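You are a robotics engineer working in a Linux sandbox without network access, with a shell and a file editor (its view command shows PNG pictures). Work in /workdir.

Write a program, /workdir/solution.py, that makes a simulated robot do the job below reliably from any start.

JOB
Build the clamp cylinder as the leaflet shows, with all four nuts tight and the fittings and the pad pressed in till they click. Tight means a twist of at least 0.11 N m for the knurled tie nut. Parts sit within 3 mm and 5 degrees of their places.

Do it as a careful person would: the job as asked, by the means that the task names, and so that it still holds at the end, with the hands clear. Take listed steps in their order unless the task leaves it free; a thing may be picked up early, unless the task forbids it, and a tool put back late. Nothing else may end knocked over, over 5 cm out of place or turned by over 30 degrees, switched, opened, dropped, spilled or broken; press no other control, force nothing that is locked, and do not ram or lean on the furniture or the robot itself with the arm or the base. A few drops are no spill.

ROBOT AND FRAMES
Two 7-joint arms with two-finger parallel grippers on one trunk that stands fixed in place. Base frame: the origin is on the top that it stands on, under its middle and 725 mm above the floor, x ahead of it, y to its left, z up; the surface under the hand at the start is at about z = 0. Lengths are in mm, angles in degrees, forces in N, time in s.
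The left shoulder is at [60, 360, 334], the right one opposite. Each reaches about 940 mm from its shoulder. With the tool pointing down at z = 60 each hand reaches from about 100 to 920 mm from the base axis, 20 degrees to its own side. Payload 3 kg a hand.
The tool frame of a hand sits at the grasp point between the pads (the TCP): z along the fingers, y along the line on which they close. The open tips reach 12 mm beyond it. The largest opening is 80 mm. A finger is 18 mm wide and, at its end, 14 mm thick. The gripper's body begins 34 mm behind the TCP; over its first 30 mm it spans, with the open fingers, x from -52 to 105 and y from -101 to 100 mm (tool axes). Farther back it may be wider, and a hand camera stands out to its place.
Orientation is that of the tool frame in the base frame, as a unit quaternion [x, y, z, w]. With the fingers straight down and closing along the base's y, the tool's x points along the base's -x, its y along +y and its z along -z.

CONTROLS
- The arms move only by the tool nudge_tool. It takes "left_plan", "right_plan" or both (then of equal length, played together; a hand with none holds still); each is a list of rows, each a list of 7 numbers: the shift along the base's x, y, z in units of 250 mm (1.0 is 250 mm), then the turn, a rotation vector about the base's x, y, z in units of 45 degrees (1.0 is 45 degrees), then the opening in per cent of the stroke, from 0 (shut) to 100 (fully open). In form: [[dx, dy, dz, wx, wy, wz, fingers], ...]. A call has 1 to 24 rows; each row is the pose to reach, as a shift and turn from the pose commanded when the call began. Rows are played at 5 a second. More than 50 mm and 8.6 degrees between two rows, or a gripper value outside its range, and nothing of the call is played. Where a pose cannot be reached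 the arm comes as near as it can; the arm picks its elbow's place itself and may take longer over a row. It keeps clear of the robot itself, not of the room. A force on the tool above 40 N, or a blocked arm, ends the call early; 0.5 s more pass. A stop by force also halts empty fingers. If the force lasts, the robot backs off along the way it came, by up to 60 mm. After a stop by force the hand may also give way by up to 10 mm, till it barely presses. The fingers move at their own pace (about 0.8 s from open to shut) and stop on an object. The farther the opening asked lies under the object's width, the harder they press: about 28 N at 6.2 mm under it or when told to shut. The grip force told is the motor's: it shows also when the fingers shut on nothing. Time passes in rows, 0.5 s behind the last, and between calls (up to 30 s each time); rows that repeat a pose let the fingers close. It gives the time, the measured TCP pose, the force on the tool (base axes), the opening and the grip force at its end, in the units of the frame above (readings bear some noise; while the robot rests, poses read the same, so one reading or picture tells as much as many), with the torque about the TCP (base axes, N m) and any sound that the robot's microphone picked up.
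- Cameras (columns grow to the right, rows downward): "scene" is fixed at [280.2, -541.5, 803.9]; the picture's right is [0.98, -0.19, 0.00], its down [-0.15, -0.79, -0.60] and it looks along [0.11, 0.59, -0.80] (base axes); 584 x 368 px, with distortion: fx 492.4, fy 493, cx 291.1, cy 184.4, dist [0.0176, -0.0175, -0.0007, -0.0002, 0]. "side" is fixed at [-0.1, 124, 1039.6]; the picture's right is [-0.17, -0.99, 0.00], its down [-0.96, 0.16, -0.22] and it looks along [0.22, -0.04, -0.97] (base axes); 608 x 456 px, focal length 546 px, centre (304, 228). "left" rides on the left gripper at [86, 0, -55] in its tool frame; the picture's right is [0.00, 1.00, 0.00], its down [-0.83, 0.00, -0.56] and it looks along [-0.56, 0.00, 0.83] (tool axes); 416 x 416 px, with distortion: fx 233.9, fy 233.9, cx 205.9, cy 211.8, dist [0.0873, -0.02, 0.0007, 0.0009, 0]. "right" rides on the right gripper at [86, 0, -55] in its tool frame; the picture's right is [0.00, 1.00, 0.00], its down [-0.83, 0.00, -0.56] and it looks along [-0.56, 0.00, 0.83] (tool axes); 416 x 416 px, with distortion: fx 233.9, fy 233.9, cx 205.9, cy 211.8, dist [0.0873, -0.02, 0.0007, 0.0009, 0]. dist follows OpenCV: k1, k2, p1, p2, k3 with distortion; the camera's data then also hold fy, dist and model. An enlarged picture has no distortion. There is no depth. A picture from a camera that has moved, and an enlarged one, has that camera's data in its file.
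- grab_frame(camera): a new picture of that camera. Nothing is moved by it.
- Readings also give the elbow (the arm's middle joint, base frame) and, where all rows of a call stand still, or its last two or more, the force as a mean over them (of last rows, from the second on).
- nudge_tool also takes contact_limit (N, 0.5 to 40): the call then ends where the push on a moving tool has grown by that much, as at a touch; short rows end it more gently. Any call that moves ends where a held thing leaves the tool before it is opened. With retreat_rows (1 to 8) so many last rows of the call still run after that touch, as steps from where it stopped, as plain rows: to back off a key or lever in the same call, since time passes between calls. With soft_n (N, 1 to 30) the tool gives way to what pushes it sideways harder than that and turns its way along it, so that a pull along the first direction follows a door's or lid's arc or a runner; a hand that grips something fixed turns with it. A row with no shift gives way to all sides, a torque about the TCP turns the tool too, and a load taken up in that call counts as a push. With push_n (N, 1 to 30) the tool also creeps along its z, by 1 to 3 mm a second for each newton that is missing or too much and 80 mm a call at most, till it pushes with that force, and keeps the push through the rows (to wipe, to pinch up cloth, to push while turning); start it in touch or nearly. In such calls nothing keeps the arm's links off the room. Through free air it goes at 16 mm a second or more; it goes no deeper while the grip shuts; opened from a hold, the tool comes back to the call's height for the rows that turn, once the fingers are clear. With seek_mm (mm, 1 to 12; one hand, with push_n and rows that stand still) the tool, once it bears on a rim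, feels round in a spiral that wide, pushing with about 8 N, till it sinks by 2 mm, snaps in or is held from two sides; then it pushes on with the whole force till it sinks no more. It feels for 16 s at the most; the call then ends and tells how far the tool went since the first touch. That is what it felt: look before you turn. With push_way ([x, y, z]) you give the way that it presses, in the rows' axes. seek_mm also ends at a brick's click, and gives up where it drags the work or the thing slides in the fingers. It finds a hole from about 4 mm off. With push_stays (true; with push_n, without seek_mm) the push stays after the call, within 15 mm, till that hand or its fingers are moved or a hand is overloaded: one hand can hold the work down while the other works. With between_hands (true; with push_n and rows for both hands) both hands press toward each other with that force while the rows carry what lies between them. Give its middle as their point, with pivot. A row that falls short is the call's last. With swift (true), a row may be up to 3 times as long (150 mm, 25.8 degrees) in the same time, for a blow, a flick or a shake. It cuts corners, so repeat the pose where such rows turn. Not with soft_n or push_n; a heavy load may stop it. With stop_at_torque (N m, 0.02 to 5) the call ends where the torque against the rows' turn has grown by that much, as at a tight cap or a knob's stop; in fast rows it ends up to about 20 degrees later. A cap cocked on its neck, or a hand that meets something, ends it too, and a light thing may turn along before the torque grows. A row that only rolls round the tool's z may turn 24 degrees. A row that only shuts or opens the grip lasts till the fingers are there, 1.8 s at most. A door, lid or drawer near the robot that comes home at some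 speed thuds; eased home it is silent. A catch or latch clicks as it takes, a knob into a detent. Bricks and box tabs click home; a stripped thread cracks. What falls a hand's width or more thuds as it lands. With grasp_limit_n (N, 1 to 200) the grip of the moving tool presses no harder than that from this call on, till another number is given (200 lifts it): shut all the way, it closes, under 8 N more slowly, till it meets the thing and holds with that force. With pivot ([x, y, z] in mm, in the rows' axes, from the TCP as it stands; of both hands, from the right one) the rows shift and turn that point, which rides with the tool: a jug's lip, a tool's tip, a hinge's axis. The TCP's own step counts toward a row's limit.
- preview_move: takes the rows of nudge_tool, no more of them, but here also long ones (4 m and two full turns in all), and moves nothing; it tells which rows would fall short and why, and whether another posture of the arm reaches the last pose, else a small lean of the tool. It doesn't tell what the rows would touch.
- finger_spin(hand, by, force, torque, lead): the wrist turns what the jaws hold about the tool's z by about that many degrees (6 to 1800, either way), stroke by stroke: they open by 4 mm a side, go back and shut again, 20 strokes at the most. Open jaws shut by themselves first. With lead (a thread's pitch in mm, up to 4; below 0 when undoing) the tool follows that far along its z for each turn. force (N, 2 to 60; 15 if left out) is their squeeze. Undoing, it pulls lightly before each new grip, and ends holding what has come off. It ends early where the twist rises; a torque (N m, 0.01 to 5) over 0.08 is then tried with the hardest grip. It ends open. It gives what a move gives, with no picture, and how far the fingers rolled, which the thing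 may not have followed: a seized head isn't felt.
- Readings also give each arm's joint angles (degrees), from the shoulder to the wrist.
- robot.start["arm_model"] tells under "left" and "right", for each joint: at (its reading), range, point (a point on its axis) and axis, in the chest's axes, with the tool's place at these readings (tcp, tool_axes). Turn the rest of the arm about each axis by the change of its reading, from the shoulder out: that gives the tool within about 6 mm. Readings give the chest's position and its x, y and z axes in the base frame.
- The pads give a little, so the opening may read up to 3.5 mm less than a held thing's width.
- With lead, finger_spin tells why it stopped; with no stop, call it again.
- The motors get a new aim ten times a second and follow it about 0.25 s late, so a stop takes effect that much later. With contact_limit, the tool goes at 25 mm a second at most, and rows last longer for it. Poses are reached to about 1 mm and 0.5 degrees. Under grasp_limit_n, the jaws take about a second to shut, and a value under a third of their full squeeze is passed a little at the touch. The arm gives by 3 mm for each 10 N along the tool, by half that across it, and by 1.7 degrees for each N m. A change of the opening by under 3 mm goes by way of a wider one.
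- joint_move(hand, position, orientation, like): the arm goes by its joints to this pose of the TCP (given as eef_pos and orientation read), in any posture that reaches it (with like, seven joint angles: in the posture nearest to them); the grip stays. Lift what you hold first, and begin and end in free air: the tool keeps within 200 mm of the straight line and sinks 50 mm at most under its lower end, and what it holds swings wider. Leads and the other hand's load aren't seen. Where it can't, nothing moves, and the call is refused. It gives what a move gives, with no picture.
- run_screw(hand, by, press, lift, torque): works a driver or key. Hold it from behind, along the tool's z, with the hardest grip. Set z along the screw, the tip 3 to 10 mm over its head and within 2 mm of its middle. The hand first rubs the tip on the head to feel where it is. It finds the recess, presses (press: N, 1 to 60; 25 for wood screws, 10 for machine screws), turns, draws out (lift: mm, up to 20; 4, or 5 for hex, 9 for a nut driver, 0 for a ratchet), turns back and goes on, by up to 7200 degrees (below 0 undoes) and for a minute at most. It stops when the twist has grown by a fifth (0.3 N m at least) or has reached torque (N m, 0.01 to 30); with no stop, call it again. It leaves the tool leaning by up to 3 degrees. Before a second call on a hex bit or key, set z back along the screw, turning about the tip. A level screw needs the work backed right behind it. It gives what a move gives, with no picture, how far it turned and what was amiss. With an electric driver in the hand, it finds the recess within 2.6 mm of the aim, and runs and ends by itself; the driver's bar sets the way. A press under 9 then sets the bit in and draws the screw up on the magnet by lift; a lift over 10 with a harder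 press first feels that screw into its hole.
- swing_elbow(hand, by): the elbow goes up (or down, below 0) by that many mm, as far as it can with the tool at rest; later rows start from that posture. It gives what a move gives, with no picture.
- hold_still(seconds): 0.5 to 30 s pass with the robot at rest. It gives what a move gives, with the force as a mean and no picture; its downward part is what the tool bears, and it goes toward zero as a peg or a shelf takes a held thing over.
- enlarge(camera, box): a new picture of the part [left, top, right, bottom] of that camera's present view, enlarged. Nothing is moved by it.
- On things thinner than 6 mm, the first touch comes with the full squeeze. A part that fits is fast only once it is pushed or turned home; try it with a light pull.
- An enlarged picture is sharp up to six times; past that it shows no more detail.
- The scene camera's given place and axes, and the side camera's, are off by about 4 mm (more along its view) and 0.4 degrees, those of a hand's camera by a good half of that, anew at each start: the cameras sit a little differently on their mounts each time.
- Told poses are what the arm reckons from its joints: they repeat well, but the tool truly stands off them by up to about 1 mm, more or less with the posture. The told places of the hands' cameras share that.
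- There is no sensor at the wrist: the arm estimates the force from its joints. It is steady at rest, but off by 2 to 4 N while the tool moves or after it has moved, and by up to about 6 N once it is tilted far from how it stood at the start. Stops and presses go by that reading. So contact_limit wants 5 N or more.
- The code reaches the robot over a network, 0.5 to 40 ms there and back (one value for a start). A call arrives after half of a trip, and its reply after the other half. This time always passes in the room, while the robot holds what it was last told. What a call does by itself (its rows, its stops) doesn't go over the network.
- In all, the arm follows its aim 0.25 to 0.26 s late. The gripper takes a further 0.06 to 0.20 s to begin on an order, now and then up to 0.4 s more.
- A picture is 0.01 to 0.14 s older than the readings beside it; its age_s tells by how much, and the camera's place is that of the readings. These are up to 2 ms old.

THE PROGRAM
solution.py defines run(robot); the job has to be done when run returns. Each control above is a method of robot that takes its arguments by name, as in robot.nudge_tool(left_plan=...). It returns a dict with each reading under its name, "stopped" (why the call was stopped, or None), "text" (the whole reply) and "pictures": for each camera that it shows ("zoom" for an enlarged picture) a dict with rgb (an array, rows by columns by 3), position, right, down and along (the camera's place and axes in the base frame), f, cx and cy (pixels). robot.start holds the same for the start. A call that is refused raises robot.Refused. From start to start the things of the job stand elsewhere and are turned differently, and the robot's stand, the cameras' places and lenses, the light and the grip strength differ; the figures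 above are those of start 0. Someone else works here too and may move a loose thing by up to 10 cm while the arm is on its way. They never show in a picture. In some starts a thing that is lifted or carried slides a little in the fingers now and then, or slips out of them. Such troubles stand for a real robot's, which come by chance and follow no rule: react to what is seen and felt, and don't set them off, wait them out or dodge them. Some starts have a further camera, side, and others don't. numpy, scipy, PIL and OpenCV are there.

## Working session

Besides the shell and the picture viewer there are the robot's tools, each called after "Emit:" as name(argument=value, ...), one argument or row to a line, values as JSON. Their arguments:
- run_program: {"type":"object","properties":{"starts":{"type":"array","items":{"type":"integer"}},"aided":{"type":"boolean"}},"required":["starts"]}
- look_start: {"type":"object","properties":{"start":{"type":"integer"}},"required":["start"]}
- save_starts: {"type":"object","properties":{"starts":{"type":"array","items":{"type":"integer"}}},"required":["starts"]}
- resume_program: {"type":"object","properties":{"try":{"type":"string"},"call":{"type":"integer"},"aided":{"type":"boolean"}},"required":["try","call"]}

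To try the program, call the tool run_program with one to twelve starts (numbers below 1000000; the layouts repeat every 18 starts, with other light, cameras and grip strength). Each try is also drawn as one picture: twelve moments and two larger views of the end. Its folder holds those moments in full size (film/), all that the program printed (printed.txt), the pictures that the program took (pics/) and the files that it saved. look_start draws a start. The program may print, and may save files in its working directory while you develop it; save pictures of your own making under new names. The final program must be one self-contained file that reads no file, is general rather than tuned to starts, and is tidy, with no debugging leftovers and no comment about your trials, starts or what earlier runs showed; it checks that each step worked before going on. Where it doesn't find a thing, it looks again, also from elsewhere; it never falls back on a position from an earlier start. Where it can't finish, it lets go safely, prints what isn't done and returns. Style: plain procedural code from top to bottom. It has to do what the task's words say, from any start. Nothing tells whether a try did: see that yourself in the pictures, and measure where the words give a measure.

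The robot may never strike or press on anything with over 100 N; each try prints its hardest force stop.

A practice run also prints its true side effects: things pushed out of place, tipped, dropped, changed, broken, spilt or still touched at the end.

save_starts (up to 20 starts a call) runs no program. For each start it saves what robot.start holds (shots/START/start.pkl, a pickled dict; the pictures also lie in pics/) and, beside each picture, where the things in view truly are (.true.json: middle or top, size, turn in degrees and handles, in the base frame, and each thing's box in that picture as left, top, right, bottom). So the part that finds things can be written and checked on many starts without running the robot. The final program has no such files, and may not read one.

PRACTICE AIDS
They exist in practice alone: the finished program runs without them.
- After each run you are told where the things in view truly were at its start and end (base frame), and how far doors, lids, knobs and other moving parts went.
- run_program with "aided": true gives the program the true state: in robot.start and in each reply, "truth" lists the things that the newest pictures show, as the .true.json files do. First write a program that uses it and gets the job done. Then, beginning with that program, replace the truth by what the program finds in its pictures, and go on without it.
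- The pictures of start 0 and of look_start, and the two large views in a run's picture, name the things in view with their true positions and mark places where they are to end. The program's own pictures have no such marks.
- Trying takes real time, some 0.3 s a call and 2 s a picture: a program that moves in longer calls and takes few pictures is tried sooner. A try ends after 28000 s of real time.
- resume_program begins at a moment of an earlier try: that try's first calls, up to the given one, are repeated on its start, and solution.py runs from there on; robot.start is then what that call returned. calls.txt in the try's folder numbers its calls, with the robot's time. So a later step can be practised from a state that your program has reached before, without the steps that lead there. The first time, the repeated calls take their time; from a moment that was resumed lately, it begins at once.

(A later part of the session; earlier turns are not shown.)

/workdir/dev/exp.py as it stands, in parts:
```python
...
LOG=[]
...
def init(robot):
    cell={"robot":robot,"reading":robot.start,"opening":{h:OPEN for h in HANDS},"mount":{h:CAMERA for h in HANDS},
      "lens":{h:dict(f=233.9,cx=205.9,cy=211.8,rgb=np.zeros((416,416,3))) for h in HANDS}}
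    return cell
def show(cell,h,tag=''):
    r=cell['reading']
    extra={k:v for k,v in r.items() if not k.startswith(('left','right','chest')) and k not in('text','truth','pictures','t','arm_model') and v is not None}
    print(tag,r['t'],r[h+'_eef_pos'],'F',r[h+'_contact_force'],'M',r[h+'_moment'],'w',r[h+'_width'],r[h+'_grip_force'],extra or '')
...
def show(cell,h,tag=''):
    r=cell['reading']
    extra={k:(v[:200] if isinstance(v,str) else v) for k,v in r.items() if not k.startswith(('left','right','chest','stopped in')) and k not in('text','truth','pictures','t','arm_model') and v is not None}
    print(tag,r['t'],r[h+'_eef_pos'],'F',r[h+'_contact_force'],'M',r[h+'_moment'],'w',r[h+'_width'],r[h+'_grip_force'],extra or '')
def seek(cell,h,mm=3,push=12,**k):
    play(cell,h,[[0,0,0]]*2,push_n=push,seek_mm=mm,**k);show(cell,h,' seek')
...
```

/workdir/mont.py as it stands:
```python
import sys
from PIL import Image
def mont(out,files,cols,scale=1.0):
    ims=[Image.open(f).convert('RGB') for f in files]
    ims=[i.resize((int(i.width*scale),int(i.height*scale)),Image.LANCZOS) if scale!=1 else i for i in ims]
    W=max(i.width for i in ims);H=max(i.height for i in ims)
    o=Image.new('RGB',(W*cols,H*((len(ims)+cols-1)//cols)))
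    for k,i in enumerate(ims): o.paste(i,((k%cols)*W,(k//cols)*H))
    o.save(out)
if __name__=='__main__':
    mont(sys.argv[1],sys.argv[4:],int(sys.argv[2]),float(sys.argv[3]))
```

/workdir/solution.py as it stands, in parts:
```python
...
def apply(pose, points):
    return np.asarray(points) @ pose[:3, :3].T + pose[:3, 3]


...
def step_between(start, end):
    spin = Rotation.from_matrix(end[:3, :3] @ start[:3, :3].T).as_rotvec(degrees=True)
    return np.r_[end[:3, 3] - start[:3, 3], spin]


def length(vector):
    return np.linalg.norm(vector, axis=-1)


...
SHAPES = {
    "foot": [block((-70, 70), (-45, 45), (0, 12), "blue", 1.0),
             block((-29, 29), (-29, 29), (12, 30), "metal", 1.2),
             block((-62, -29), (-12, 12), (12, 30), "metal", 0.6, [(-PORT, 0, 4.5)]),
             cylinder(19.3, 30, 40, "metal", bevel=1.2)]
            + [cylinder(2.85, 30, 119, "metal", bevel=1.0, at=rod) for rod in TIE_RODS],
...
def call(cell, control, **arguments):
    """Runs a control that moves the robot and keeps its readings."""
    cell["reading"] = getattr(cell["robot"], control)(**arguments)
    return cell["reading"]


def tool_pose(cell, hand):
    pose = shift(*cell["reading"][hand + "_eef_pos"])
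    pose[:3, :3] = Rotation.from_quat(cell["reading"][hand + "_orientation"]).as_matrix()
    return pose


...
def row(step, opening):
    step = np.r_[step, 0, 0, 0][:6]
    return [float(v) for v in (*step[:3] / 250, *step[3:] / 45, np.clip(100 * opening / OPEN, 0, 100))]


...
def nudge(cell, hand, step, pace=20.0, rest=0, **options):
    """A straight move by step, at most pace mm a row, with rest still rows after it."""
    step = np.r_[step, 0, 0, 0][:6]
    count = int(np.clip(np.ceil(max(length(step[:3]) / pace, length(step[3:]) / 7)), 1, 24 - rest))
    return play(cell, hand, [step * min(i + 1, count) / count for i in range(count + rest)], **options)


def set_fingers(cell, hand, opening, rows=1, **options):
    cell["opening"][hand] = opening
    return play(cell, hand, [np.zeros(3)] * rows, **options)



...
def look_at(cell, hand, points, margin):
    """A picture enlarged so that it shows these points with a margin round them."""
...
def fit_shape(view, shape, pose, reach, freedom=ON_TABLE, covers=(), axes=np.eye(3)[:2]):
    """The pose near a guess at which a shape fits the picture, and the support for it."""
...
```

Emit:
resume_program(
  try="011_start13",
  call=97,
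  aided=true,
)

```text
start 13: the program ran to its end; ended at 293 s after 50 calls; force stops 0; side effects: cyl nut0 is still touched; picture: runs/012_start13/film.png
truly, at the start (base frame, mm): cylinder foot middle [270.0, -78.0, 60.0], turned 166.0 degrees; barrel gasket middle [143.0, 50.0, 14.0], turned -81.0 degrees; cylinder barrel middle [430.0, -60.0, 30.0], turned 90.0 degrees; piston middle [197.0, 208.0, 50.0], turned -160.0 degrees; buffer ring middle [280.0, 85.0, 5.0], turned 8.0 degrees; cylinder head middle [573.0, -223.0, 10.0], turned -81.0 degrees; rod bush middle [341.0, -274.0, 11.0], turned -24.0 degrees; knurled tie nut middle [393.0, -127.0, 7.0], turned 95.0 degrees; knurled tie nut middle [438.0, -126.0, 7.0], turned 123.0 degrees; knurled tie nut middle [275.0, -193.0, 7.0], turned 180.0 degrees; knurled tie nut middle [391.0, -197.0, 7.0], turned 8.0 degrees; red air fitting middle [366.0, -411.0, 16.0], turned 124.0 degrees; blue air fitting middle [447.0, -3.0, 16.0], turned 3.0 degrees; pressure pad middle [285.0, 207.0, 9.0], turned 108.0 degrees; cylinder leaflet middle [629.0, 150.0, 133.0], turned -90.0 degrees; fitting block middle [445.0, -250.0, 10.0], turned -90.0 degrees
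truly, at the end (base frame, mm): cylinder foot middle [261.0, -63.0, 60.0], turned 172.0 degrees; barrel gasket middle [261.0, -63.0, 32.0], turned -59.0 degrees; cylinder barrel middle [261.0, -63.0, 64.0], turned 156.0 degrees; piston middle [260.0, -62.0, 90.0], turned 4.0 degrees; cylinder head middle [244.0, -60.0, 100.0], turned 172.0 degrees; rod bush middle [261.0, -62.0, 109.0], turned -45.0 degrees; knurled tie nut middle [237.0, -81.0, 122.0], turned -118.0 degrees; knurled tie nut middle [438.0, -126.0, 7.0], turned 123.0 degrees; knurled tie nut middle [275.0, -193.0, 7.0], turned 180.0 degrees; knurled tie nut middle [391.0, -197.0, 7.0], turned 8.0 degrees; red air fitting middle [366.0, -411.0, 16.0], turned 124.0 degrees; blue air fitting middle [447.0, -3.0, 16.0], turned 3.0 degrees; pressure pad middle [285.0, 207.0, 9.0], turned 108.0 degrees; gasket rest middle [143.0, 50.0, 6.0], turned -81.0 degrees; fitting block middle [445.0, -250.0, 10.0], turned -90.0 degrees
```

```bash
cd /workdir && cut -c1-600 runs/012_start13/printed.txt | grep -v '^ *$'; tail -12 runs/012_start13/calls.txt; python3 mont.py /tmp/m.png 6 0.55 runs/012_start13/pics/*zoom.png
```

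```text
[([255.0, -74.0, 100.0], 0, [90.0, 110.0], 166.0)] [([270.0, -78.0, 90.0], 0, [40.0, 140.0], -125.0)]
  jm [ 30.1 -23.   26.6 162.5  15.4  40.1  57. ] [ 17.   -34.14   0.   172.96   0.01  41.17 -82.98] [1.04] [ 18.5 -34.1  -2.  172.9  -1.6  41.3 -81.9] 4.0 None
bush seen [ 341.12 -274.08    0.  ] -23.218076022021773 0.6923998267249724
down 138.6 [341.0, -274.7, 24.7] F [0.6, 1.2, -0.2] M [0.08, -0.08, 0.02] w 40.0 0.1 
shut 139.9 [340.7, -274.0, 24.7] F [-0.2, 1.0, -1.3] M [-0.04, -0.14, 0.09] w 24.0 31.1 
 grip [ 1.42 -0.14 25.  ] 0.5764686703064281
  jm [ -32.5  -55.9   60.2  168.7   54.2   61.9 -121.8] [ 53.52 -21.16   0.   163.07   0.01  38.08 -22.03] [10.93] [ 52.5 -21.2   1.1 163.2   1.   38.  -22.7] 3.2 None
 inhand [-0.13  0.02 -0.13  0.16 -1.22 -0.  ] 0.59
 foot [269.72 -78.41  -0.65] 165.84 0.72
 goal [270.32 -77.47 122.23] 0
 aligned 146.6 [269.6, -77.9, 171.2] F [0.7, 1.0, -0.8] M [-0.1, -0.03, -0.01] w 24.0 31.0 
rod [270.04 -78.22  -0.65] 0.4911511549309118
 sink -4 150.1 [270.3, -77.8, 134.8] F [0.3, 0.3, -0.2] M [0.1, -0.1, 0.09] w 24.0 31.4 {'stopped': "stopped in row 15 (right hand): the force on the tool changed by as much as was asked; the commanded pose now lies on the row's line, as far along as the tool got"}
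 seek 153.9 [272.0, -78.1, 122.5] F [-0.3, 0.5, 0.7] M [0.16, -0.35, 0.02] w 24.0 31.2 {'stopped': 'stopped in row 2 (right hand): it sank and bears again, or is held from two sides; the commanded pose is now the measured one', 'the right tool went since the first touch': [1.3, -0.6, -12.0]}
[([270.0, -79.0, 109.0], 0, [98.0, 120.0], -48.0)]
  jm [ 51.2 -21.1   2.1 163.1   1.4  38.  -23.5] [ 34.95 -11.49   0.   153.71   0.01  37.77  34.96] [20.29] [ 33.4 -11.5   1.6 153.6   1.   37.9  34. ] 2.0 None
nut seen [ 392.48 -127.2     0.  ] 100.82512606407737 0.6599087715148926
down 163.9 [393.2, -127.1, 14.2] F [-1.7, 0.6, -0.5] M [-0.1, -0.27, 0.12] w 28.1 0.0 
shut 165.0 [393.3, -127.1, 14.3] F [-0.3, 0.8, 0.2] M [-0.1, -0.17, 0.1] w 14.0 30.8 
 grip [ 1.28 -0.08 14.41] 0.6676582428346197
  jm [ 31.7 -11.5   3.5 153.7   1.   37.9  34.4] [ 55.22 -26.85   0.   167.76   0.01  39.08  24.4 ] [6.24] [ 53.9 -27.    1.6 168.    1.2  38.8  23.5] 1.3 None
 inhand [ 0.03  0.02 -0.3  -0.09 -1.9   0.01] 0.7
 foot [269.91 -78.43  -1.18] 165.68 0.69
 goal [245.58 -92.93 123.5 ] 0
 aligned 170.0 [245.1, -92.7, 156.3] F [0.6, 1.4, -0.4] M [-0.08, -0.09, 0.02] w 14.0 31.1 
 sink 12 171.7 [245.4, -92.5, 135.0] F [-0.1, 1.3, -0.2] M [-0.13, -0.18, 0.28] w 14.0 30.3 
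 sink 0 172.9 [245.2, -93.0, 132.8] F [-0.3, -1.4, 0.4] M [0.04, -0.17, 0.21] w 14.0 31.3 {'stopped': "stopped in row 3 (right hand): the force on the tool changed by as much as was asked; the commanded pose now lies on the row's line, as far along as the tool got"}
[([245.0, -92.0, 126.0], 0, [119.0, 133.0], 126.0), ([438.0, -126.0, 7.0], 0, [0.0, 14.0], 123.0), ([275.0, -193.0, 7.0], 0, [0.0, 14.0], 180.0), ([391.0, -197.0, 7.0], 0, [0.0, 14.0], 8.0)]
spin 209.4 [244.5, -94.1, 137.1] F [0.2, 0.4, -1.4] M [0.07, -0.25, -0.1] w 23.5 0.0 {'fingers rolled': 360.0, 'strokes': 5}
   TXT ['t: 209.4', 'fingers rolled: 360.0', 'strokes: 5']
[([244.0, -94.0, 122.0], 0, [115.0, 129.0], 140.0)]
spin 289.0 [242.5, -97.0, 136.0] F [-1.3, 0.5, -0.3] M [-0.08, -0.37, 0.02] w 0.0 8.9 {'stopped': 'the grip shut on nothing', 'fingers rolled': 322.0, 'strokes': 5}
   TXT ['t: 289.0', 'fingers rolled: 322.0', 'strokes: 5', 'stopped: the grip shut on nothing']
[([237.0, -81.0, 122.0], 0, [115.0, 129.0], -118.0)]
spin 292.0 [242.5, -97.0, 136.0] F [-0.9, 0.5, -0.4] M [-0.05, -0.36, 0.0] w 0.0 9.6 {'stopped': 'the jaws are shut, and hold nothing', 'fingers rolled': 0.0, 'strokes': 0}
   TXT ['t: 292.0', 'fingers rolled: 0.0', 'strokes: 0', 'stopped: the jaws are shut, and hold nothing']
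[([237.0, -81.0, 122.0], 0, [115.0, 129.0], -118.0)]
136 169.0 s enlarge
137 170.0 s nudge_tool
138 171.7 s nudge_tool
139 172.9 s nudge_tool
140 173.9 s hold_still
141 209.4 s finger_spin
142 210.4 s hold_still
143 289.0 s finger_spin
144 290.0 s hold_still
145 292.0 s finger_spin
146 293.0 s hold_still
147 293.0 s enlarge
```

View /tmp/m.png

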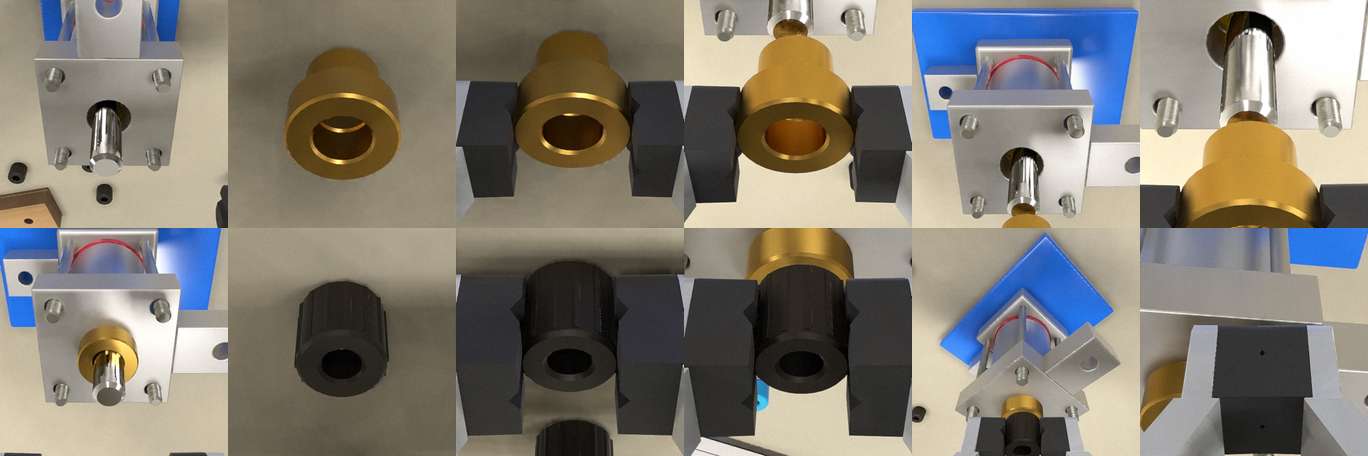

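```bash
cd /workdir && cp dev/state.pkl dev/state012.pkl && cat > dev/e13.py <<'EOF'
def nut(cell):
    T=cell['robot'].hold_still(seconds=0.5)['truth']
    print('    ',[(t['centre'],t['foot_top_z'],t['yaw'],t['tilt']) for t in T if 'nut' in t['name'] and t['centre'][2]>50 or 'foot' in t['name']])
def run(robot):
    cell=init(robot);h='right'
    cell['mount'],cell['F'],T,built,G,g=pickle.load(open('/workdir/dev/state012.pkl','rb'))
    cell['opening'][h]=0
    print([t for t in robot.hold_still(seconds=0.5)['truth'] if 'nut' in t['name']][0])
    try:
        seek(cell,h,3,8);nut(cell)
        nudge(cell,h,[0,0,0,0,0,-36]);show(cell,h,'half');nut(cell)
        set_fingers(cell,h,22);nut(cell)
        c=tool_pose(cell,h);c[:2,3]=g[:2];c[2,3]=127
        for k in range(14):
            s=step_between(tool_pose(cell,h),c);rows=[]
            for j in range(2):
                rows+=[row(s+[0,0,0,0,0,a],22) for a in (0,24,48,72)][j>0:]+[row(s+[0,0,0,0,0,72],0)]+[row(s+[0,0,0,0,0,a],0) for a in (48,24,0)]+[row(s,22)]*(j==0)
            call(cell,'nudge_tool',right_plan=rows,stop_at_torque=0.2);show(cell,h,'strokes');st=cell['reading']['stopped']
            set_fingers(cell,h,22);show(cell,h,'   open');nut(cell)
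        look_at(cell,h,apply(cell['F'],[21,21,118]),25)
    finally:
        pickle.dump(LOG,open('log.pkl','wb'))
    print(' '*3000)
EOF
cat src/[123]*.py dev/exp.py dev/e13.py > solution.py
```

```text
(no output)
```

Emit:
resume_program(
  try="012_start13",
  call=139,
  aided=true,
)

```text
start 13: the program crashed; ended at 196 s after 14 calls; force stops 0; side effects: none; picture: runs/013_start13/film.png
truly, at the start (base frame, mm): cylinder foot middle [270.0, -78.0, 60.0], turned 166.0 degrees; barrel gasket middle [143.0, 50.0, 14.0], turned -81.0 degrees; cylinder barrel middle [430.0, -60.0, 30.0], turned 90.0 degrees; piston middle [197.0, 208.0, 50.0], turned -160.0 degrees; buffer ring middle [280.0, 85.0, 5.0], turned 8.0 degrees; cylinder head middle [573.0, -223.0, 10.0], turned -81.0 degrees; rod bush middle [341.0, -274.0, 11.0], turned -24.0 degrees; knurled tie nut middle [393.0, -127.0, 7.0], turned 95.0 degrees; knurled tie nut middle [438.0, -126.0, 7.0], turned 123.0 degrees; knurled tie nut middle [275.0, -193.0, 7.0], turned 180.0 degrees; knurled tie nut middle [391.0, -197.0, 7.0], turned 8.0 degrees; red air fitting middle [366.0, -411.0, 16.0], turned 124.0 degrees; blue air fitting middle [447.0, -3.0, 16.0], turned 3.0 degrees; pressure pad middle [285.0, 207.0, 9.0], turned 108.0 degrees; cylinder leaflet middle [629.0, 150.0, 133.0], turned -90.0 degrees; fitting block middle [445.0, -250.0, 10.0], turned -90.0 degrees
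truly, at the end (base frame, mm): cylinder foot middle [270.0, -78.0, 60.0], turned 166.0 degrees; barrel gasket middle [271.0, -78.0, 32.0], turned -65.0 degrees; cylinder barrel middle [270.0, -78.0, 64.0], turned 154.0 degrees; piston middle [270.0, -78.0, 90.0], turned -125.0 degrees; cylinder head middle [255.0, -74.0, 100.0], turned 166.0 degrees; rod bush middle [270.0, -79.0, 109.0], turned -48.0 degrees; knurled tie nut middle [245.0, -94.0, 122.0], turned -50.0 degrees; knurled tie nut middle [438.0, -126.0, 7.0], turned 123.0 degrees; knurled tie nut middle [275.0, -193.0, 7.0], turned 180.0 degrees; knurled tie nut middle [391.0, -197.0, 7.0], turned 8.0 degrees; red air fitting middle [366.0, -411.0, 16.0], turned 124.0 degrees; blue air fitting middle [447.0, -3.0, 16.0], turned 3.0 degrees; pressure pad middle [285.0, 207.0, 9.0], turned 108.0 degrees; gasket rest middle [143.0, 50.0, 6.0], turned -81.0 degrees; fitting block middle [445.0, -250.0, 10.0], turned -90.0 degrees; cylinder leaflet middle [629.0, 150.0, 133.0], turned -90.0 degrees
, 126.0], 'size': [15.0, 15.0, 14.0], 'yaw': 126.0, 'tilt': 0, 'foot_top_z': [119.0, 133.0]}
 seek 178.4 [245.1, -93.5, 130.2] F [0.8, -1.5, -1.8] M [0.18, -0.1, 0.16] w 14.0 30.7 {'stopped': 'stopped in row 2 (right hand): it sank and bears again, or is held from two sides; the commanded pose is now the measured one', 'the right tool went since the first touch': [-0.3, -0.9, -2.6]}
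     [([270.0, -78.0, 60.0], [0.0, 119.0], 166.0, 0), ([245.0, -94.0, 123.0], [116.0, 130.0], 128.0, 0)]
half 181.1 [245.2, -93.7, 130.1] F [-0.8, 1.7, -0.3] M [-0.13, -0.29, 0.0] w 14.0 31.3 
     [([270.0, -78.0, 60.0], [0.0, 119.0], 166.0, 0), ([245.0, -93.0, 123.0], [116.0, 130.0], 93.0, 0)]
     [([270.0, -78.0, 60.0], [0.0, 119.0], 166.0, 0), ([245.0, -94.0, 123.0], [116.0, 130.0], 92.0, 0)]
strokes 187.8 [245.1, -92.7, 126.8] F [1.7, 0.8, 0.8] M [0.01, 0.18, -0.06] w 22.4 0.1 {'stopped': 'stopped in row 10 (right hand): the torque grew by the amount asked; the commanded pose is now the measured one'}
   open 188.6 [245.1, -92.7, 126.9] F [1.8, 0.6, 1.3] M [0.07, 0.18, -0.07] w 22.4 0.0 
     [([270.0, -78.0, 60.0], [0.0, 119.0], 166.0, 0), ([245.0, -94.0, 123.0], [116.0, 130.0], 18.0, 0)]
strokes 194.6 [245.5, -92.4, 126.6] F [-0.3, 1.4, -0.2] M [-0.07, -0.15, 0.0] w 13.5 30.7 {'stopped': 'stopped in row 14 (right hand): the torque grew by the amount asked; the commanded pose is now the measured one'}
   open 195.5 [245.5, -92.4, 126.5] F [-1.1, 0.1, 0.1] M [0.09, -0.19, 0.03] w 22.4 0.0 
     [([270.0, -78.0, 60.0], [0.0, 119.0], 166.0, 0), ([245.0, -94.0, 122.0], [115.0, 129.0], -50.0, 0)]
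Traceback (most recent call last):
  File "solution.py", line 603, in run
    call(cell,'nudge_tool',right_plan=rows,stop_at_torque=0.2);show(cell,h,'strokes');st=cell['reading']['stopped']
    ~~~~^^^^^^^^^^^^^^^^^^^^^^^^^^^^^^^^^^^^^^^^^^^^^^^^^^^^^^
  File "solution.py", line 209, in call
    cell["reading"] = getattr(cell["robot"], control)(**arguments)
                      ~~~~~~~~~~~~~~~~~~~~~~~~~~~~~~~^^^^^^^^^^^^^
Refused: row 1 steps farther than a row can; nothing moved
```

```bash
cd /workdir; cut -c1-330 runs/013_start13/printed.txt | grep -v '^ *$'; tail -2 runs/013_start13/calls.txt
```

```text
{'name': 'knurled tie nut', 'centre': [245.0, -92.0, 126.0], 'size': [15.0, 15.0, 14.0], 'yaw': 126.0, 'tilt': 0, 'foot_top_z': [119.0, 133.0]}
 seek 178.4 [245.1, -93.5, 130.2] F [0.8, -1.5, -1.8] M [0.18, -0.1, 0.16] w 14.0 30.7 {'stopped': 'stopped in row 2 (right hand): it sank and bears again, or is held from two sides; the commanded pose is now the measured one', 'the right tool went since the first touch': [-0.3, -0.9, -2.6]}
     [([270.0, -78.0, 60.0], [0.0, 119.0], 166.0, 0), ([245.0, -94.0, 123.0], [116.0, 130.0], 128.0, 0)]
half 181.1 [245.2, -93.7, 130.1] F [-0.8, 1.7, -0.3] M [-0.13, -0.29, 0.0] w 14.0 31.3 
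     [([270.0, -78.0, 60.0], [0.0, 119.0], 166.0, 0), ([245.0, -93.0, 123.0], [116.0, 130.0], 93.0, 0)]
     [([270.0, -78.0, 60.0], [0.0, 119.0], 166.0, 0), ([245.0, -94.0, 123.0], [116.0, 130.0], 92.0, 0)]
strokes 187.8 [245.1, -92.7, 126.8] F [1.7, 0.8, 0.8] M [0.01, 0.18, -0.06] w 22.4 0.1 {'stopped': 'stopped in row 10 (right hand): the torque grew by the amount asked; the commanded pose is now the measured one'}
   open 188.6 [245.1, -92.7, 126.9] F [1.8, 0.6, 1.3] M [0.07, 0.18, -0.07] w 22.4 0.0 
     [([270.0, -78.0, 60.0], [0.0, 119.0], 166.0, 0), ([245.0, -94.0, 123.0], [116.0, 130.0], 18.0, 0)]
strokes 194.6 [245.5, -92.4, 126.6] F [-0.3, 1.4, -0.2] M [-0.07, -0.15, 0.0] w 13.5 30.7 {'stopped': 'stopped in row 14 (right hand): the torque grew by the amount asked; the commanded pose is now the measured one'}
   open 195.5 [245.5, -92.4, 126.5] F [-1.1, 0.1, 0.1] M [0.09, -0.19, 0.03] w 22.4 0.0 
     [([270.0, -78.0, 60.0], [0.0, 119.0], 166.0, 0), ([245.0, -94.0, 122.0], [115.0, 129.0], -50.0, 0)]
Traceback (most recent call last):
  File "solution.py", line 603, in run
    call(cell,'nudge_tool',right_plan=rows,stop_at_torque=0.2);show(cell,h,'strokes');st=cell['reading']['stopped']
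    ~~~~^^^^^^^^^^^^^^^^^^^^^^^^^^^^^^^^^^^^^^^^^^^^^^^^^^^^^^
  File "solution.py", line 209, in call
    cell["reading"] = getattr(cell["robot"], control)(**arguments)
                      ~~~~~~~~~~~~~~~~~~~~~~~~~~~~~~~^^^^^^^^^^^^^
Refused: row 1 steps farther than a row can; nothing moved
151 195.5 s nudge_tool
152 196.5 s hold_still
```

```bash
cd /workdir && sed -i 's/,stop_at_torque=0.2//; s/range(14)/range(17)/' dev/e13.py && cat src/[123]*.py dev/exp.py dev/e13.py > solution.py
```

```text
(no output)
```

Emit:
resume_program(
  try="012_start13",
  call=139,
  aided=true,
)

```text
start 13: the program ran to its end; ended at 323 s after 59 calls; force stops 0; side effects: cyl gland is still touched; picture: runs/014_start13/film.png
truly, at the start (base frame, mm): cylinder foot middle [270.0, -78.0, 60.0], turned 166.0 degrees; barrel gasket middle [143.0, 50.0, 14.0], turned -81.0 degrees; cylinder barrel middle [430.0, -60.0, 30.0], turned 90.0 degrees; piston middle [197.0, 208.0, 50.0], turned -160.0 degrees; buffer ring middle [280.0, 85.0, 5.0], turned 8.0 degrees; cylinder head middle [573.0, -223.0, 10.0], turned -81.0 degrees; rod bush middle [341.0, -274.0, 11.0], turned -24.0 degrees; knurled tie nut middle [393.0, -127.0, 7.0], turned 95.0 degrees; knurled tie nut middle [438.0, -126.0, 7.0], turned 123.0 degrees; knurled tie nut middle [275.0, -193.0, 7.0], turned 180.0 degrees; knurled tie nut middle [391.0, -197.0, 7.0], turned 8.0 degrees; red air fitting middle [366.0, -411.0, 16.0], turned 124.0 degrees; blue air fitting middle [447.0, -3.0, 16.0], turned 3.0 degrees; pressure pad middle [285.0, 207.0, 9.0], turned 108.0 degrees; cylinder leaflet middle [629.0, 150.0, 133.0], turned -90.0 degrees; fitting block middle [445.0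, -250.0, 10.0], turned -90.0 degrees
truly, at the end (base frame, mm): cylinder foot middle [268.0, -80.0, 60.0], turned 162.0 degrees; barrel gasket middle [268.0, -80.0, 32.0], turned -68.0 degrees; cylinder barrel middle [268.0, -80.0, 64.0], turned 152.0 degrees; piston middle [268.0, -79.0, 90.0], turned -126.0 degrees; cylinder head middle [252.0, -74.0, 100.0], turned 162.0 degrees; rod bush middle [268.0, -79.0, 109.0], turned 106.0 degrees; knurled tie nut middle [241.0, -94.0, 117.0], turned 151.0 degrees; knurled tie nut middle [438.0, -126.0, 7.0], turned 123.0 degrees; knurled tie nut middle [275.0, -193.0, 7.0], turned 180.0 degrees; knurled tie nut middle [391.0, -197.0, 7.0], turned 8.0 degrees; red air fitting middle [366.0, -411.0, 16.0], turned 124.0 degrees; blue air fitting middle [447.0, -3.0, 16.0], turned 3.0 degrees; pressure pad middle [285.0, 207.0, 9.0], turned 108.0 degrees; gasket rest middle [143.0, 50.0, 6.0], turned -81.0 degrees; fitting block middle [445.0, -250.0, 10.0], turned -90.0 degrees; cylinder leaflet middle [629.0, 150.0, 133.0], turned -90.0 degrees
```

```bash
cd /workdir; cut -c1-230 runs/014_start13/printed.txt | grep -v '^ *$' | tail -n +7; tail -2 runs/014_start13/calls.txt
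```

```text
strokes 189.5 [246.1, -93.7, 126.5] F [1.2, -1.9, -0.3] M [-0.07, -0.3, 0.07] w 14.3 30.8 
   open 190.9 [246.2, -93.7, 126.5] F [-0.5, 0.9, 0.0] M [0.11, -0.22, 0.0] w 22.1 0.1 
     [([270.0, -78.0, 60.0], [0.0, 119.0], 166.0, 0), ([245.0, -94.0, 122.0], [115.0, 129.0], -55.0, 0)]
strokes 197.0 [246.0, -94.0, 127.0] F [5.6, -8.0, 0.2] M [0.11, 0.03, -0.01] w 14.3 30.9 
   open 198.3 [246.0, -94.0, 126.9] F [0.5, 0.1, -1.1] M [0.07, 0.07, -0.07] w 22.4 0.1 
     [([269.0, -79.0, 60.0], [0.0, 119.0], 165.0, 0), ([243.0, -94.0, 122.0], [115.0, 129.0], 175.0, 0)]
strokes 204.8 [245.8, -93.3, 127.5] F [4.3, -9.1, 3.5] M [-0.21, -0.14, 0.07] w 14.3 30.9 
   open 206.6 [245.3, -94.2, 127.2] F [-0.6, 1.4, -0.2] M [-0.08, -0.1, 0.1] w 22.4 0.2 
     [([268.0, -80.0, 60.0], [0.0, 119.0], 164.0, 0), ([242.0, -94.0, 122.0], [115.0, 129.0], 38.0, 0)]
strokes 212.9 [245.5, -92.0, 128.1] F [3.8, -11.4, 1.4] M [-0.06, -0.31, -0.03] w 14.3 31.3 
   open 215.6 [244.4, -94.3, 126.6] F [1.0, -0.7, -0.6] M [0.21, 0.11, 0.0] w 22.1 0.0 
     [([266.0, -80.0, 60.0], [0.0, 119.0], 163.0, 0), ([240.0, -94.0, 121.0], [114.0, 128.0], -88.0, 0)]
strokes 221.9 [246.7, -91.0, 129.6] F [5.1, -15.1, 8.5] M [-0.03, -0.01, 0.06] w 13.5 31.3 
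   open 223.7 [245.8, -92.6, 128.8] F [-2.3, -0.8, -2.0] M [0.24, -0.24, 0.01] w 22.4 0.0 
     [([266.0, -80.0, 60.0], [0.0, 119.0], 164.0, 0), ([240.0, -94.0, 121.0], [114.0, 128.0], -163.0, 0)]
strokes 229.7 [245.7, -91.4, 125.7] F [4.5, -8.8, -0.8] M [-0.4, -0.12, 0.05] w 13.5 31.4 
   open 231.4 [245.1, -93.3, 124.6] F [0.5, -0.3, -0.3] M [0.12, 0.07, -0.06] w 22.4 0.1 
     [([266.0, -79.0, 60.0], [0.0, 119.0], 163.0, 0), ([240.0, -93.0, 121.0], [114.0, 128.0], 108.0, 0)]
strokes 237.8 [247.1, -91.3, 130.0] F [2.4, -12.1, 7.2] M [-0.22, -0.04, 0.01] w 13.5 31.2 
   open 239.9 [246.8, -92.7, 129.4] F [-1.4, 1.4, 0.2] M [0.14, -0.11, -0.05] w 22.4 0.4 
     [([267.0, -80.0, 60.0], [0.0, 119.0], 164.0, 0), ([241.0, -94.0, 121.0], [114.0, 128.0], 17.0, 0)]
strokes 245.9 [245.8, -91.3, 126.6] F [3.6, -11.6, 3.1] M [-0.32, -0.02, 0.17] w 13.5 31.2 
   open 248.7 [244.9, -93.2, 125.4] F [0.2, 1.4, 0.3] M [0.1, 0.0, -0.09] w 22.4 0.9 
     [([265.0, -79.0, 60.0], [0.0, 119.0], 163.0, 0), ([239.0, -93.0, 120.0], [113.0, 127.0], -73.0, 0)]
strokes 254.8 [245.3, -90.4, 127.8] F [0.4, -7.3, 2.4] M [-0.11, -0.15, 0.08] w 13.2 30.8 
   open 256.8 [245.1, -90.9, 127.5] F [0.8, 1.4, 0.6] M [0.07, 0.04, 0.06] w 22.4 0.7 
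     [([267.0, -77.0, 60.0], [0.0, 119.0], 162.0, 0), ([241.0, -91.0, 120.0], [113.0, 127.0], 152.0, 0)]
strokes 263.1 [247.6, -92.7, 127.7] F [5.5, -10.3, 1.5] M [-0.31, -0.09, 0.14] w 13.2 30.8 
   open 264.8 [247.2, -93.8, 126.8] F [-0.2, 0.5, 0.2] M [-0.16, 0.01, 0.11] w 22.1 0.0 
     [([269.0, -79.0, 60.0], [0.0, 119.0], 163.0, 0), ([242.0, -93.0, 120.0], [113.0, 127.0], 15.0, 0)]
strokes 271.5 [245.3, -91.8, 127.8] F [3.2, -10.5, 2.6] M [-0.34, -0.2, -0.09] w 13.2 31.2 
   open 273.3 [244.9, -93.2, 127.0] F [-1.0, 1.1, -1.0] M [-0.16, -0.3, -0.08] w 22.4 0.1 
     [([268.0, -79.0, 60.0], [0.0, 119.0], 163.0, 0), ([241.0, -93.0, 119.0], [112.0, 126.0], -117.0, 0)]
strokes 279.5 [245.2, -90.7, 127.4] F [0.7, -8.3, 0.6] M [-0.05, -0.11, 0.09] w 13.2 30.7 
   open 281.3 [244.8, -91.8, 126.7] F [-0.7, 0.4, -0.5] M [0.1, -0.07, 0.06] w 22.4 0.0 
     [([267.0, -78.0, 60.0], [0.0, 119.0], 162.0, 0), ([241.0, -92.0, 119.0], [112.0, 126.0], 108.0, 0)]
strokes 287.6 [246.6, -92.2, 127.7] F [1.0, -9.1, 2.7] M [0.05, -0.27, -0.05] w 13.5 31.6 
   open 289.5 [246.4, -92.9, 127.2] F [-2.6, 1.5, 1.2] M [0.01, -0.25, -0.1] w 22.4 0.5 
     [([268.0, -79.0, 60.0], [0.0, 119.0], 163.0, 0), ([242.0, -92.0, 118.0], [111.0, 125.0], -28.0, 0)]
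strokes 296.0 [246.2, -92.8, 127.7] F [3.9, -10.5, 0.1] M [0.06, -0.2, -0.05] w 14.3 31.1 
   open 297.8 [245.7, -93.7, 127.3] F [-0.3, 2.0, 0.3] M [-0.13, -0.19, -0.12] w 22.1 0.1 
     [([268.0, -79.0, 60.0], [0.0, 119.0], 163.0, 0), ([242.0, -93.0, 118.0], [111.0, 125.0], 172.0, 0)]
strokes 304.3 [245.1, -91.1, 126.7] F [1.8, -5.1, 0.4] M [-0.05, -0.24, -0.01] w 13.2 30.5 
   open 305.8 [245.1, -91.2, 126.6] F [-0.3, 0.3, -0.7] M [0.09, -0.33, -0.07] w 22.4 0.1 
     [([267.0, -77.0, 60.0], [0.0, 119.0], 162.0, 0), ([241.0, -91.0, 118.0], [111.0, 125.0], 62.0, 0)]
strokes 312.5 [245.8, -92.6, 127.1] F [0.8, -5.3, -0.6] M [-0.09, -0.06, 0.05] w 13.2 31.1 
   open 313.9 [245.7, -92.7, 127.0] F [-0.6, 1.6, -0.4] M [-0.04, 0.03, -0.02] w 22.4 0.0 
     [([268.0, -79.0, 60.0], [0.0, 119.0], 162.0, 0), ([242.0, -93.0, 117.0], [110.0, 124.0], -73.0, 0)]
strokes 320.4 [246.4, -93.5, 127.4] F [3.5, -10.5, -1.0] M [-0.18, -0.34, 0.07] w 13.2 30.8 
   open 322.3 [245.9, -94.2, 126.9] F [-1.4, 1.4, -1.0] M [-0.02, -0.17, -0.04] w 22.1 0.0 
     [([268.0, -80.0, 60.0], [0.0, 119.0], 162.0, 0), ([241.0, -94.0, 117.0], [110.0, 124.0], 151.0, 0)]
197 323.3 s hold_still
198 323.3 s enlarge
```

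```bash
cd /workdir && cat > dev/e15.py <<'EOF'
def nut(cell):
    T=cell['reading']['truth']
    print('    ',round(time.time()-T0),[(t['centre'],t['yaw']) for t in T if 'nut' in t['name'] and t['centre'][2]>50 or 'foot' in t['name']])
T0=time.time()
def run(robot):
    cell=init(robot);h='right'
    cell['mount'],cell['F'],T,built,G,g=pickle.load(open('/workdir/dev/state012.pkl','rb'))
    cell['opening'][h]=0
    try:
        seek(cell,h,3,8);nut(cell)
        c=tool_pose(cell,h);N=c@G
        def look(N):
            v=look_at(cell,h,apply(N,[0,0,7]),16);N,s=fit_shape(v,SHAPES['nut'],N,2,(3,3,3,0,0,0),covers=[v['fingers']]);print('   nut',N[:3,3],round(s,2),'tool',v['tool'][:3,3]);return N,v
        set_fingers(cell,h,20)
        for k in range(10):
            N,v=look(N);c[:2,3]=N[:2,3];c[2,3]=131
            s=step_between(v['tool'],c)
            if length(s[:3])>0.8: nudge(cell,h,s)
            rows=[row([0,0,0,0,0,a],w) for a,w in [(18,20),(36,20)]+[(12,12.5),(-12,12.5),(-36,12.5),(-12,20),(12,20),(36,20)]*3+[(12,12.5),(-12,12.5),(-24,12.5),(0,20)]]
            call(cell,'nudge_tool',right_plan=rows);show(cell,h,'strokes');nut(cell)
        for k in range(5):
            N,v=look(N);c[:2,3]=N[:2,3];c[2,3]=127
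            nudge(cell,h,step_between(v['tool'],c)+[0,0,0,0,0,20]);set_fingers(cell,h,0);show(cell,h,' shut')
            nudge(cell,h,[0,0,0,0,0,-40],rest=1);show(cell,h,' turned');nut(cell)
            print([robot.hold_still(seconds=0.5)[h+'_moment'][2] for i in range(2)])
            set_fingers(cell,h,20);show(cell,h,' open')
    finally:
        pickle.dump(LOG,open('log.pkl','wb'))
    print(' '*3000)
EOF
cat src/[123]*.py dev/exp.py dev/e15.py > solution.py
```

```text
(no output)
```

Emit:
resume_program(
  try="012_start13",
  call=139,
  aided=true,
)

```text
start 13: the program ran to its end; ended at 284 s after 67 calls; force stops 0; side effects: none; picture: runs/015_start13/film.png
truly, at the start (base frame, mm): cylinder foot middle [270.0, -78.0, 60.0], turned 166.0 degrees; barrel gasket middle [143.0, 50.0, 14.0], turned -81.0 degrees; cylinder barrel middle [430.0, -60.0, 30.0], turned 90.0 degrees; piston middle [197.0, 208.0, 50.0], turned -160.0 degrees; buffer ring middle [280.0, 85.0, 5.0], turned 8.0 degrees; cylinder head middle [573.0, -223.0, 10.0], turned -81.0 degrees; rod bush middle [341.0, -274.0, 11.0], turned -24.0 degrees; knurled tie nut middle [393.0, -127.0, 7.0], turned 95.0 degrees; knurled tie nut middle [438.0, -126.0, 7.0], turned 123.0 degrees; knurled tie nut middle [275.0, -193.0, 7.0], turned 180.0 degrees; knurled tie nut middle [391.0, -197.0, 7.0], turned 8.0 degrees; red air fitting middle [366.0, -411.0, 16.0], turned 124.0 degrees; blue air fitting middle [447.0, -3.0, 16.0], turned 3.0 degrees; pressure pad middle [285.0, 207.0, 9.0], turned 108.0 degrees; cylinder leaflet middle [629.0, 150.0, 133.0], turned -90.0 degrees; fitting block middle [445.0, -250.0, 10.0], turned -90.0 degrees
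truly, at the end (base frame, mm): cylinder foot middle [259.0, -85.0, 60.0], turned 157.0 degrees; barrel gasket middle [260.0, -85.0, 32.0], turned -74.0 degrees; cylinder barrel middle [259.0, -85.0, 64.0], turned 146.0 degrees; piston middle [259.0, -86.0, 90.0], turned -133.0 degrees; cylinder head middle [245.0, -79.0, 100.0], turned 157.0 degrees; rod bush middle [259.0, -86.0, 109.0], turned -57.0 degrees; knurled tie nut middle [232.0, -96.0, 117.0], turned -55.0 degrees; knurled tie nut middle [438.0, -126.0, 7.0], turned 123.0 degrees; knurled tie nut middle [275.0, -193.0, 7.0], turned 180.0 degrees; knurled tie nut middle [391.0, -197.0, 7.0], turned 8.0 degrees; red air fitting middle [366.0, -411.0, 16.0], turned 124.0 degrees; blue air fitting middle [447.0, -3.0, 16.0], turned 3.0 degrees; pressure pad middle [285.0, 207.0, 9.0], turned 108.0 degrees; gasket rest middle [143.0, 50.0, 6.0], turned -81.0 degrees; fitting block middle [445.0, -250.0, 10.0], turned -90.0 degrees
```

```bash
cd /workdir; cut -c1-200 runs/015_start13/printed.txt | grep -v '^ *$' ; tail -2 runs/015_start13/calls.txt;  python3 mont.py /tmp/m.png 5 0.6 runs/015_start13/pics/*zoom.png
```

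```text
 seek 177.5 [245.1, -93.3, 130.3] F [1.7, -1.8, 1.2] M [0.09, 0.05, 0.13] w 14.0 31.6 {'stopped': 'stopped in row 2 (right hand): it sank and bears again, or is held from two sides; the commanded pose
     15 [([270.0, -78.0, 60.0], 166.0), ([245.0, -94.0, 123.0], 128.0)]
   nut [243.09 -94.27 116.16] 0.64 tool [244.78 -93.26 130.05]
strokes 185.2 [242.9, -94.4, 130.6] F [-1.0, 0.9, -1.2] M [0.06, -0.3, -0.14] w 19.7 0.0 
     28 [([270.0, -79.0, 60.0], 165.0), ([244.0, -94.0, 122.0], -57.0)]
   nut [241.57 -94.9  116.07] 0.65 tool [242.54 -94.15 130.63]
strokes 191.7 [241.9, -95.2, 131.3] F [-0.5, 0.6, 0.7] M [0.14, -0.01, 0.06] w 19.7 0.0 
     39 [([269.0, -79.0, 60.0], 165.0), ([243.0, -94.0, 122.0], 124.0)]
   nut [241.49 -95.18 115.55] 0.65 tool [242.26 -95.16 131.26]
strokes 198.3 [241.4, -95.9, 130.9] F [2.1, 0.7, -0.5] M [-0.06, -0.02, -0.06] w 19.7 0.1 
     51 [([268.0, -80.0, 60.0], 164.0), ([242.0, -94.0, 121.0], -11.0)]
   nut [240.34 -95.36 115.24] 0.65 tool [241.39 -95.54 130.86]
strokes 204.8 [240.5, -94.7, 131.5] F [0.4, 0.5, 1.0] M [-0.12, -0.08, 0.0] w 19.7 0.2 
     62 [([267.0, -80.0, 60.0], 163.0), ([241.0, -94.0, 121.0], 168.0)]
   nut [238.73 -95.74 114.94] 0.67 tool [240.32 -94.61 131.4 ]
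strokes 211.4 [238.6, -96.1, 130.7] F [0.6, 2.4, -1.0] M [-0.12, -0.14, -0.08] w 19.7 0.2 
     73 [([266.0, -81.0, 60.0], 162.0), ([239.0, -95.0, 121.0], -12.0)]
   nut [237.39 -95.76 114.28] 0.7 tool [238.19 -95.82 130.82]
strokes 218.0 [238.2, -96.0, 130.9] F [0.5, 1.7, -0.8] M [-0.17, -0.09, -0.09] w 19.7 0.0 
     84 [([266.0, -81.0, 60.0], 162.0), ([239.0, -95.0, 120.0], 170.0)]
   nut [237.01 -96.07 113.97] 0.69 tool [238.01 -95.79 131.02]
strokes 224.6 [237.3, -96.2, 131.1] F [0.3, 1.1, 0.4] M [0.04, -0.12, 0.0] w 19.7 0.1 
     94 [([265.0, -82.0, 60.0], 161.0), ([238.0, -95.0, 120.0], -11.0)]
   nut [235.79 -96.35 113.47] 0.71 tool [237.08 -96.01 130.99]
strokes 231.1 [235.9, -97.0, 131.2] F [1.1, -0.3, -1.8] M [0.09, -0.1, -0.23] w 19.7 0.0 
     106 [([264.0, -83.0, 60.0], 160.0), ([237.0, -95.0, 119.0], 170.0)]
   nut [234.13 -96.77 113.1 ] 0.71 tool [235.65 -96.66 131.09]
strokes 237.7 [234.5, -96.8, 130.7] F [-1.3, 1.7, -0.2] M [0.03, -0.19, -0.02] w 19.7 0.1 
     119 [([263.0, -83.0, 60.0], 159.0), ([236.0, -96.0, 119.0], -10.0)]
   nut [232.87 -96.94 112.68] 0.71 tool [234.2  -96.65 130.58]
strokes 244.3 [232.4, -96.5, 131.2] F [-0.3, 3.3, 0.4] M [-0.23, -0.2, 0.05] w 19.7 0.0 
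     132 [([261.0, -84.0, 60.0], 158.0), ([234.0, -96.0, 118.0], 169.0)]
   nut [230.88 -97.49 112.46] 0.75 tool [232.29 -96.69 131.15]
 shut 246.6 [231.6, -98.7, 127.7] F [1.8, -2.3, 1.8] M [-0.14, 0.02, -0.06] w 13.2 31.2 
 turned 248.5 [230.5, -96.5, 127.6] F [-4.1, 5.3, 1.3] M [-0.06, -0.05, -0.1] w 13.2 30.5 
     144 [([261.0, -84.0, 60.0], 158.0), ([234.0, -96.0, 118.0], 125.0)]
[-0.04, -0.02]
 open 252.0 [230.5, -96.4, 127.6] F [-1.9, 2.3, 0.4] M [-0.06, -0.39, -0.02] w 20.2 0.1 
   nut [230.05 -96.44 112.34] 0.7 tool [230.23 -96.35 127.38]
 shut 254.7 [231.5, -98.6, 127.4] F [1.2, -0.4, -0.1] M [0.05, -0.2, -0.11] w 13.2 31.1 
 turned 256.6 [230.1, -96.8, 127.2] F [-7.9, 5.2, 1.0] M [0.2, -0.08, 0.08] w 13.2 31.6 
     166 [([261.0, -84.0, 60.0], 158.0), ([234.0, -96.0, 118.0], 78.0)]
[0.04, 0.07]
 open 259.9 [230.2, -96.9, 127.2] F [1.6, 1.4, -0.9] M [0.07, 0.04, 0.06] w 20.2 0.0 
   nut [229.99 -96.73 112.51] 0.69 tool [230.22 -96.68 127.22]
 shut 262.7 [231.0, -98.6, 126.6] F [0.8, -1.6, 0.1] M [0.06, -0.15, -0.09] w 13.2 30.9 
 turned 264.6 [230.0, -96.7, 126.5] F [-5.9, 3.6, -0.2] M [0.08, -0.12, -0.03] w 13.2 30.5 
     188 [([260.0, -85.0, 60.0], 158.0), ([233.0, -96.0, 118.0], 34.0)]
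[-0.07, -0.1]
 open 267.9 [230.0, -96.6, 126.4] F [0.3, -1.1, -0.6] M [0.25, -0.13, -0.09] w 20.2 0.1 
   nut [229.13 -96.82 112.18] 0.68 tool [229.9  -96.6  126.38]
 shut 270.6 [230.9, -98.4, 127.2] F [2.1, 0.2, -2.2] M [0.01, -0.13, -0.01] w 13.2 31.1 
 turned 272.5 [229.9, -96.5, 127.1] F [-3.5, 5.4, -0.2] M [0.04, -0.31, -0.14] w 13.2 31.6 
     210 [([260.0, -85.0, 60.0], 158.0), ([233.0, -96.0, 118.0], -11.0)]
[-0.14, -0.14]
 open 276.0 [229.9, -96.5, 127.1] F [0.1, 0.8, -0.3] M [-0.02, -0.3, -0.14] w 20.2 0.0 
   nut [229.24 -96.73 111.93] 0.68 tool [229.89 -96.59 126.9 ]
 shut 278.7 [230.2, -98.6, 127.4] F [2.3, -1.6, 0.3] M [0.0, 0.02, -0.1] w 13.2 30.6 
 turned 280.6 [228.8, -96.9, 127.3] F [-3.2, 4.0, -0.2] M [0.19, -0.24, -0.06] w 13.2 31.1 
     233 [([259.0, -85.0, 60.0], 157.0), ([232.0, -96.0, 117.0], -55.0)]
[-0.05, -0.07]
 open 283.9 [228.9, -97.0, 127.2] F [-0.1, 0.6, -0.6] M [0.13, -0.26, -0.09] w 20.2 0.3 
205 282.6 s hold_still
206 283.9 s nudge_tool
```

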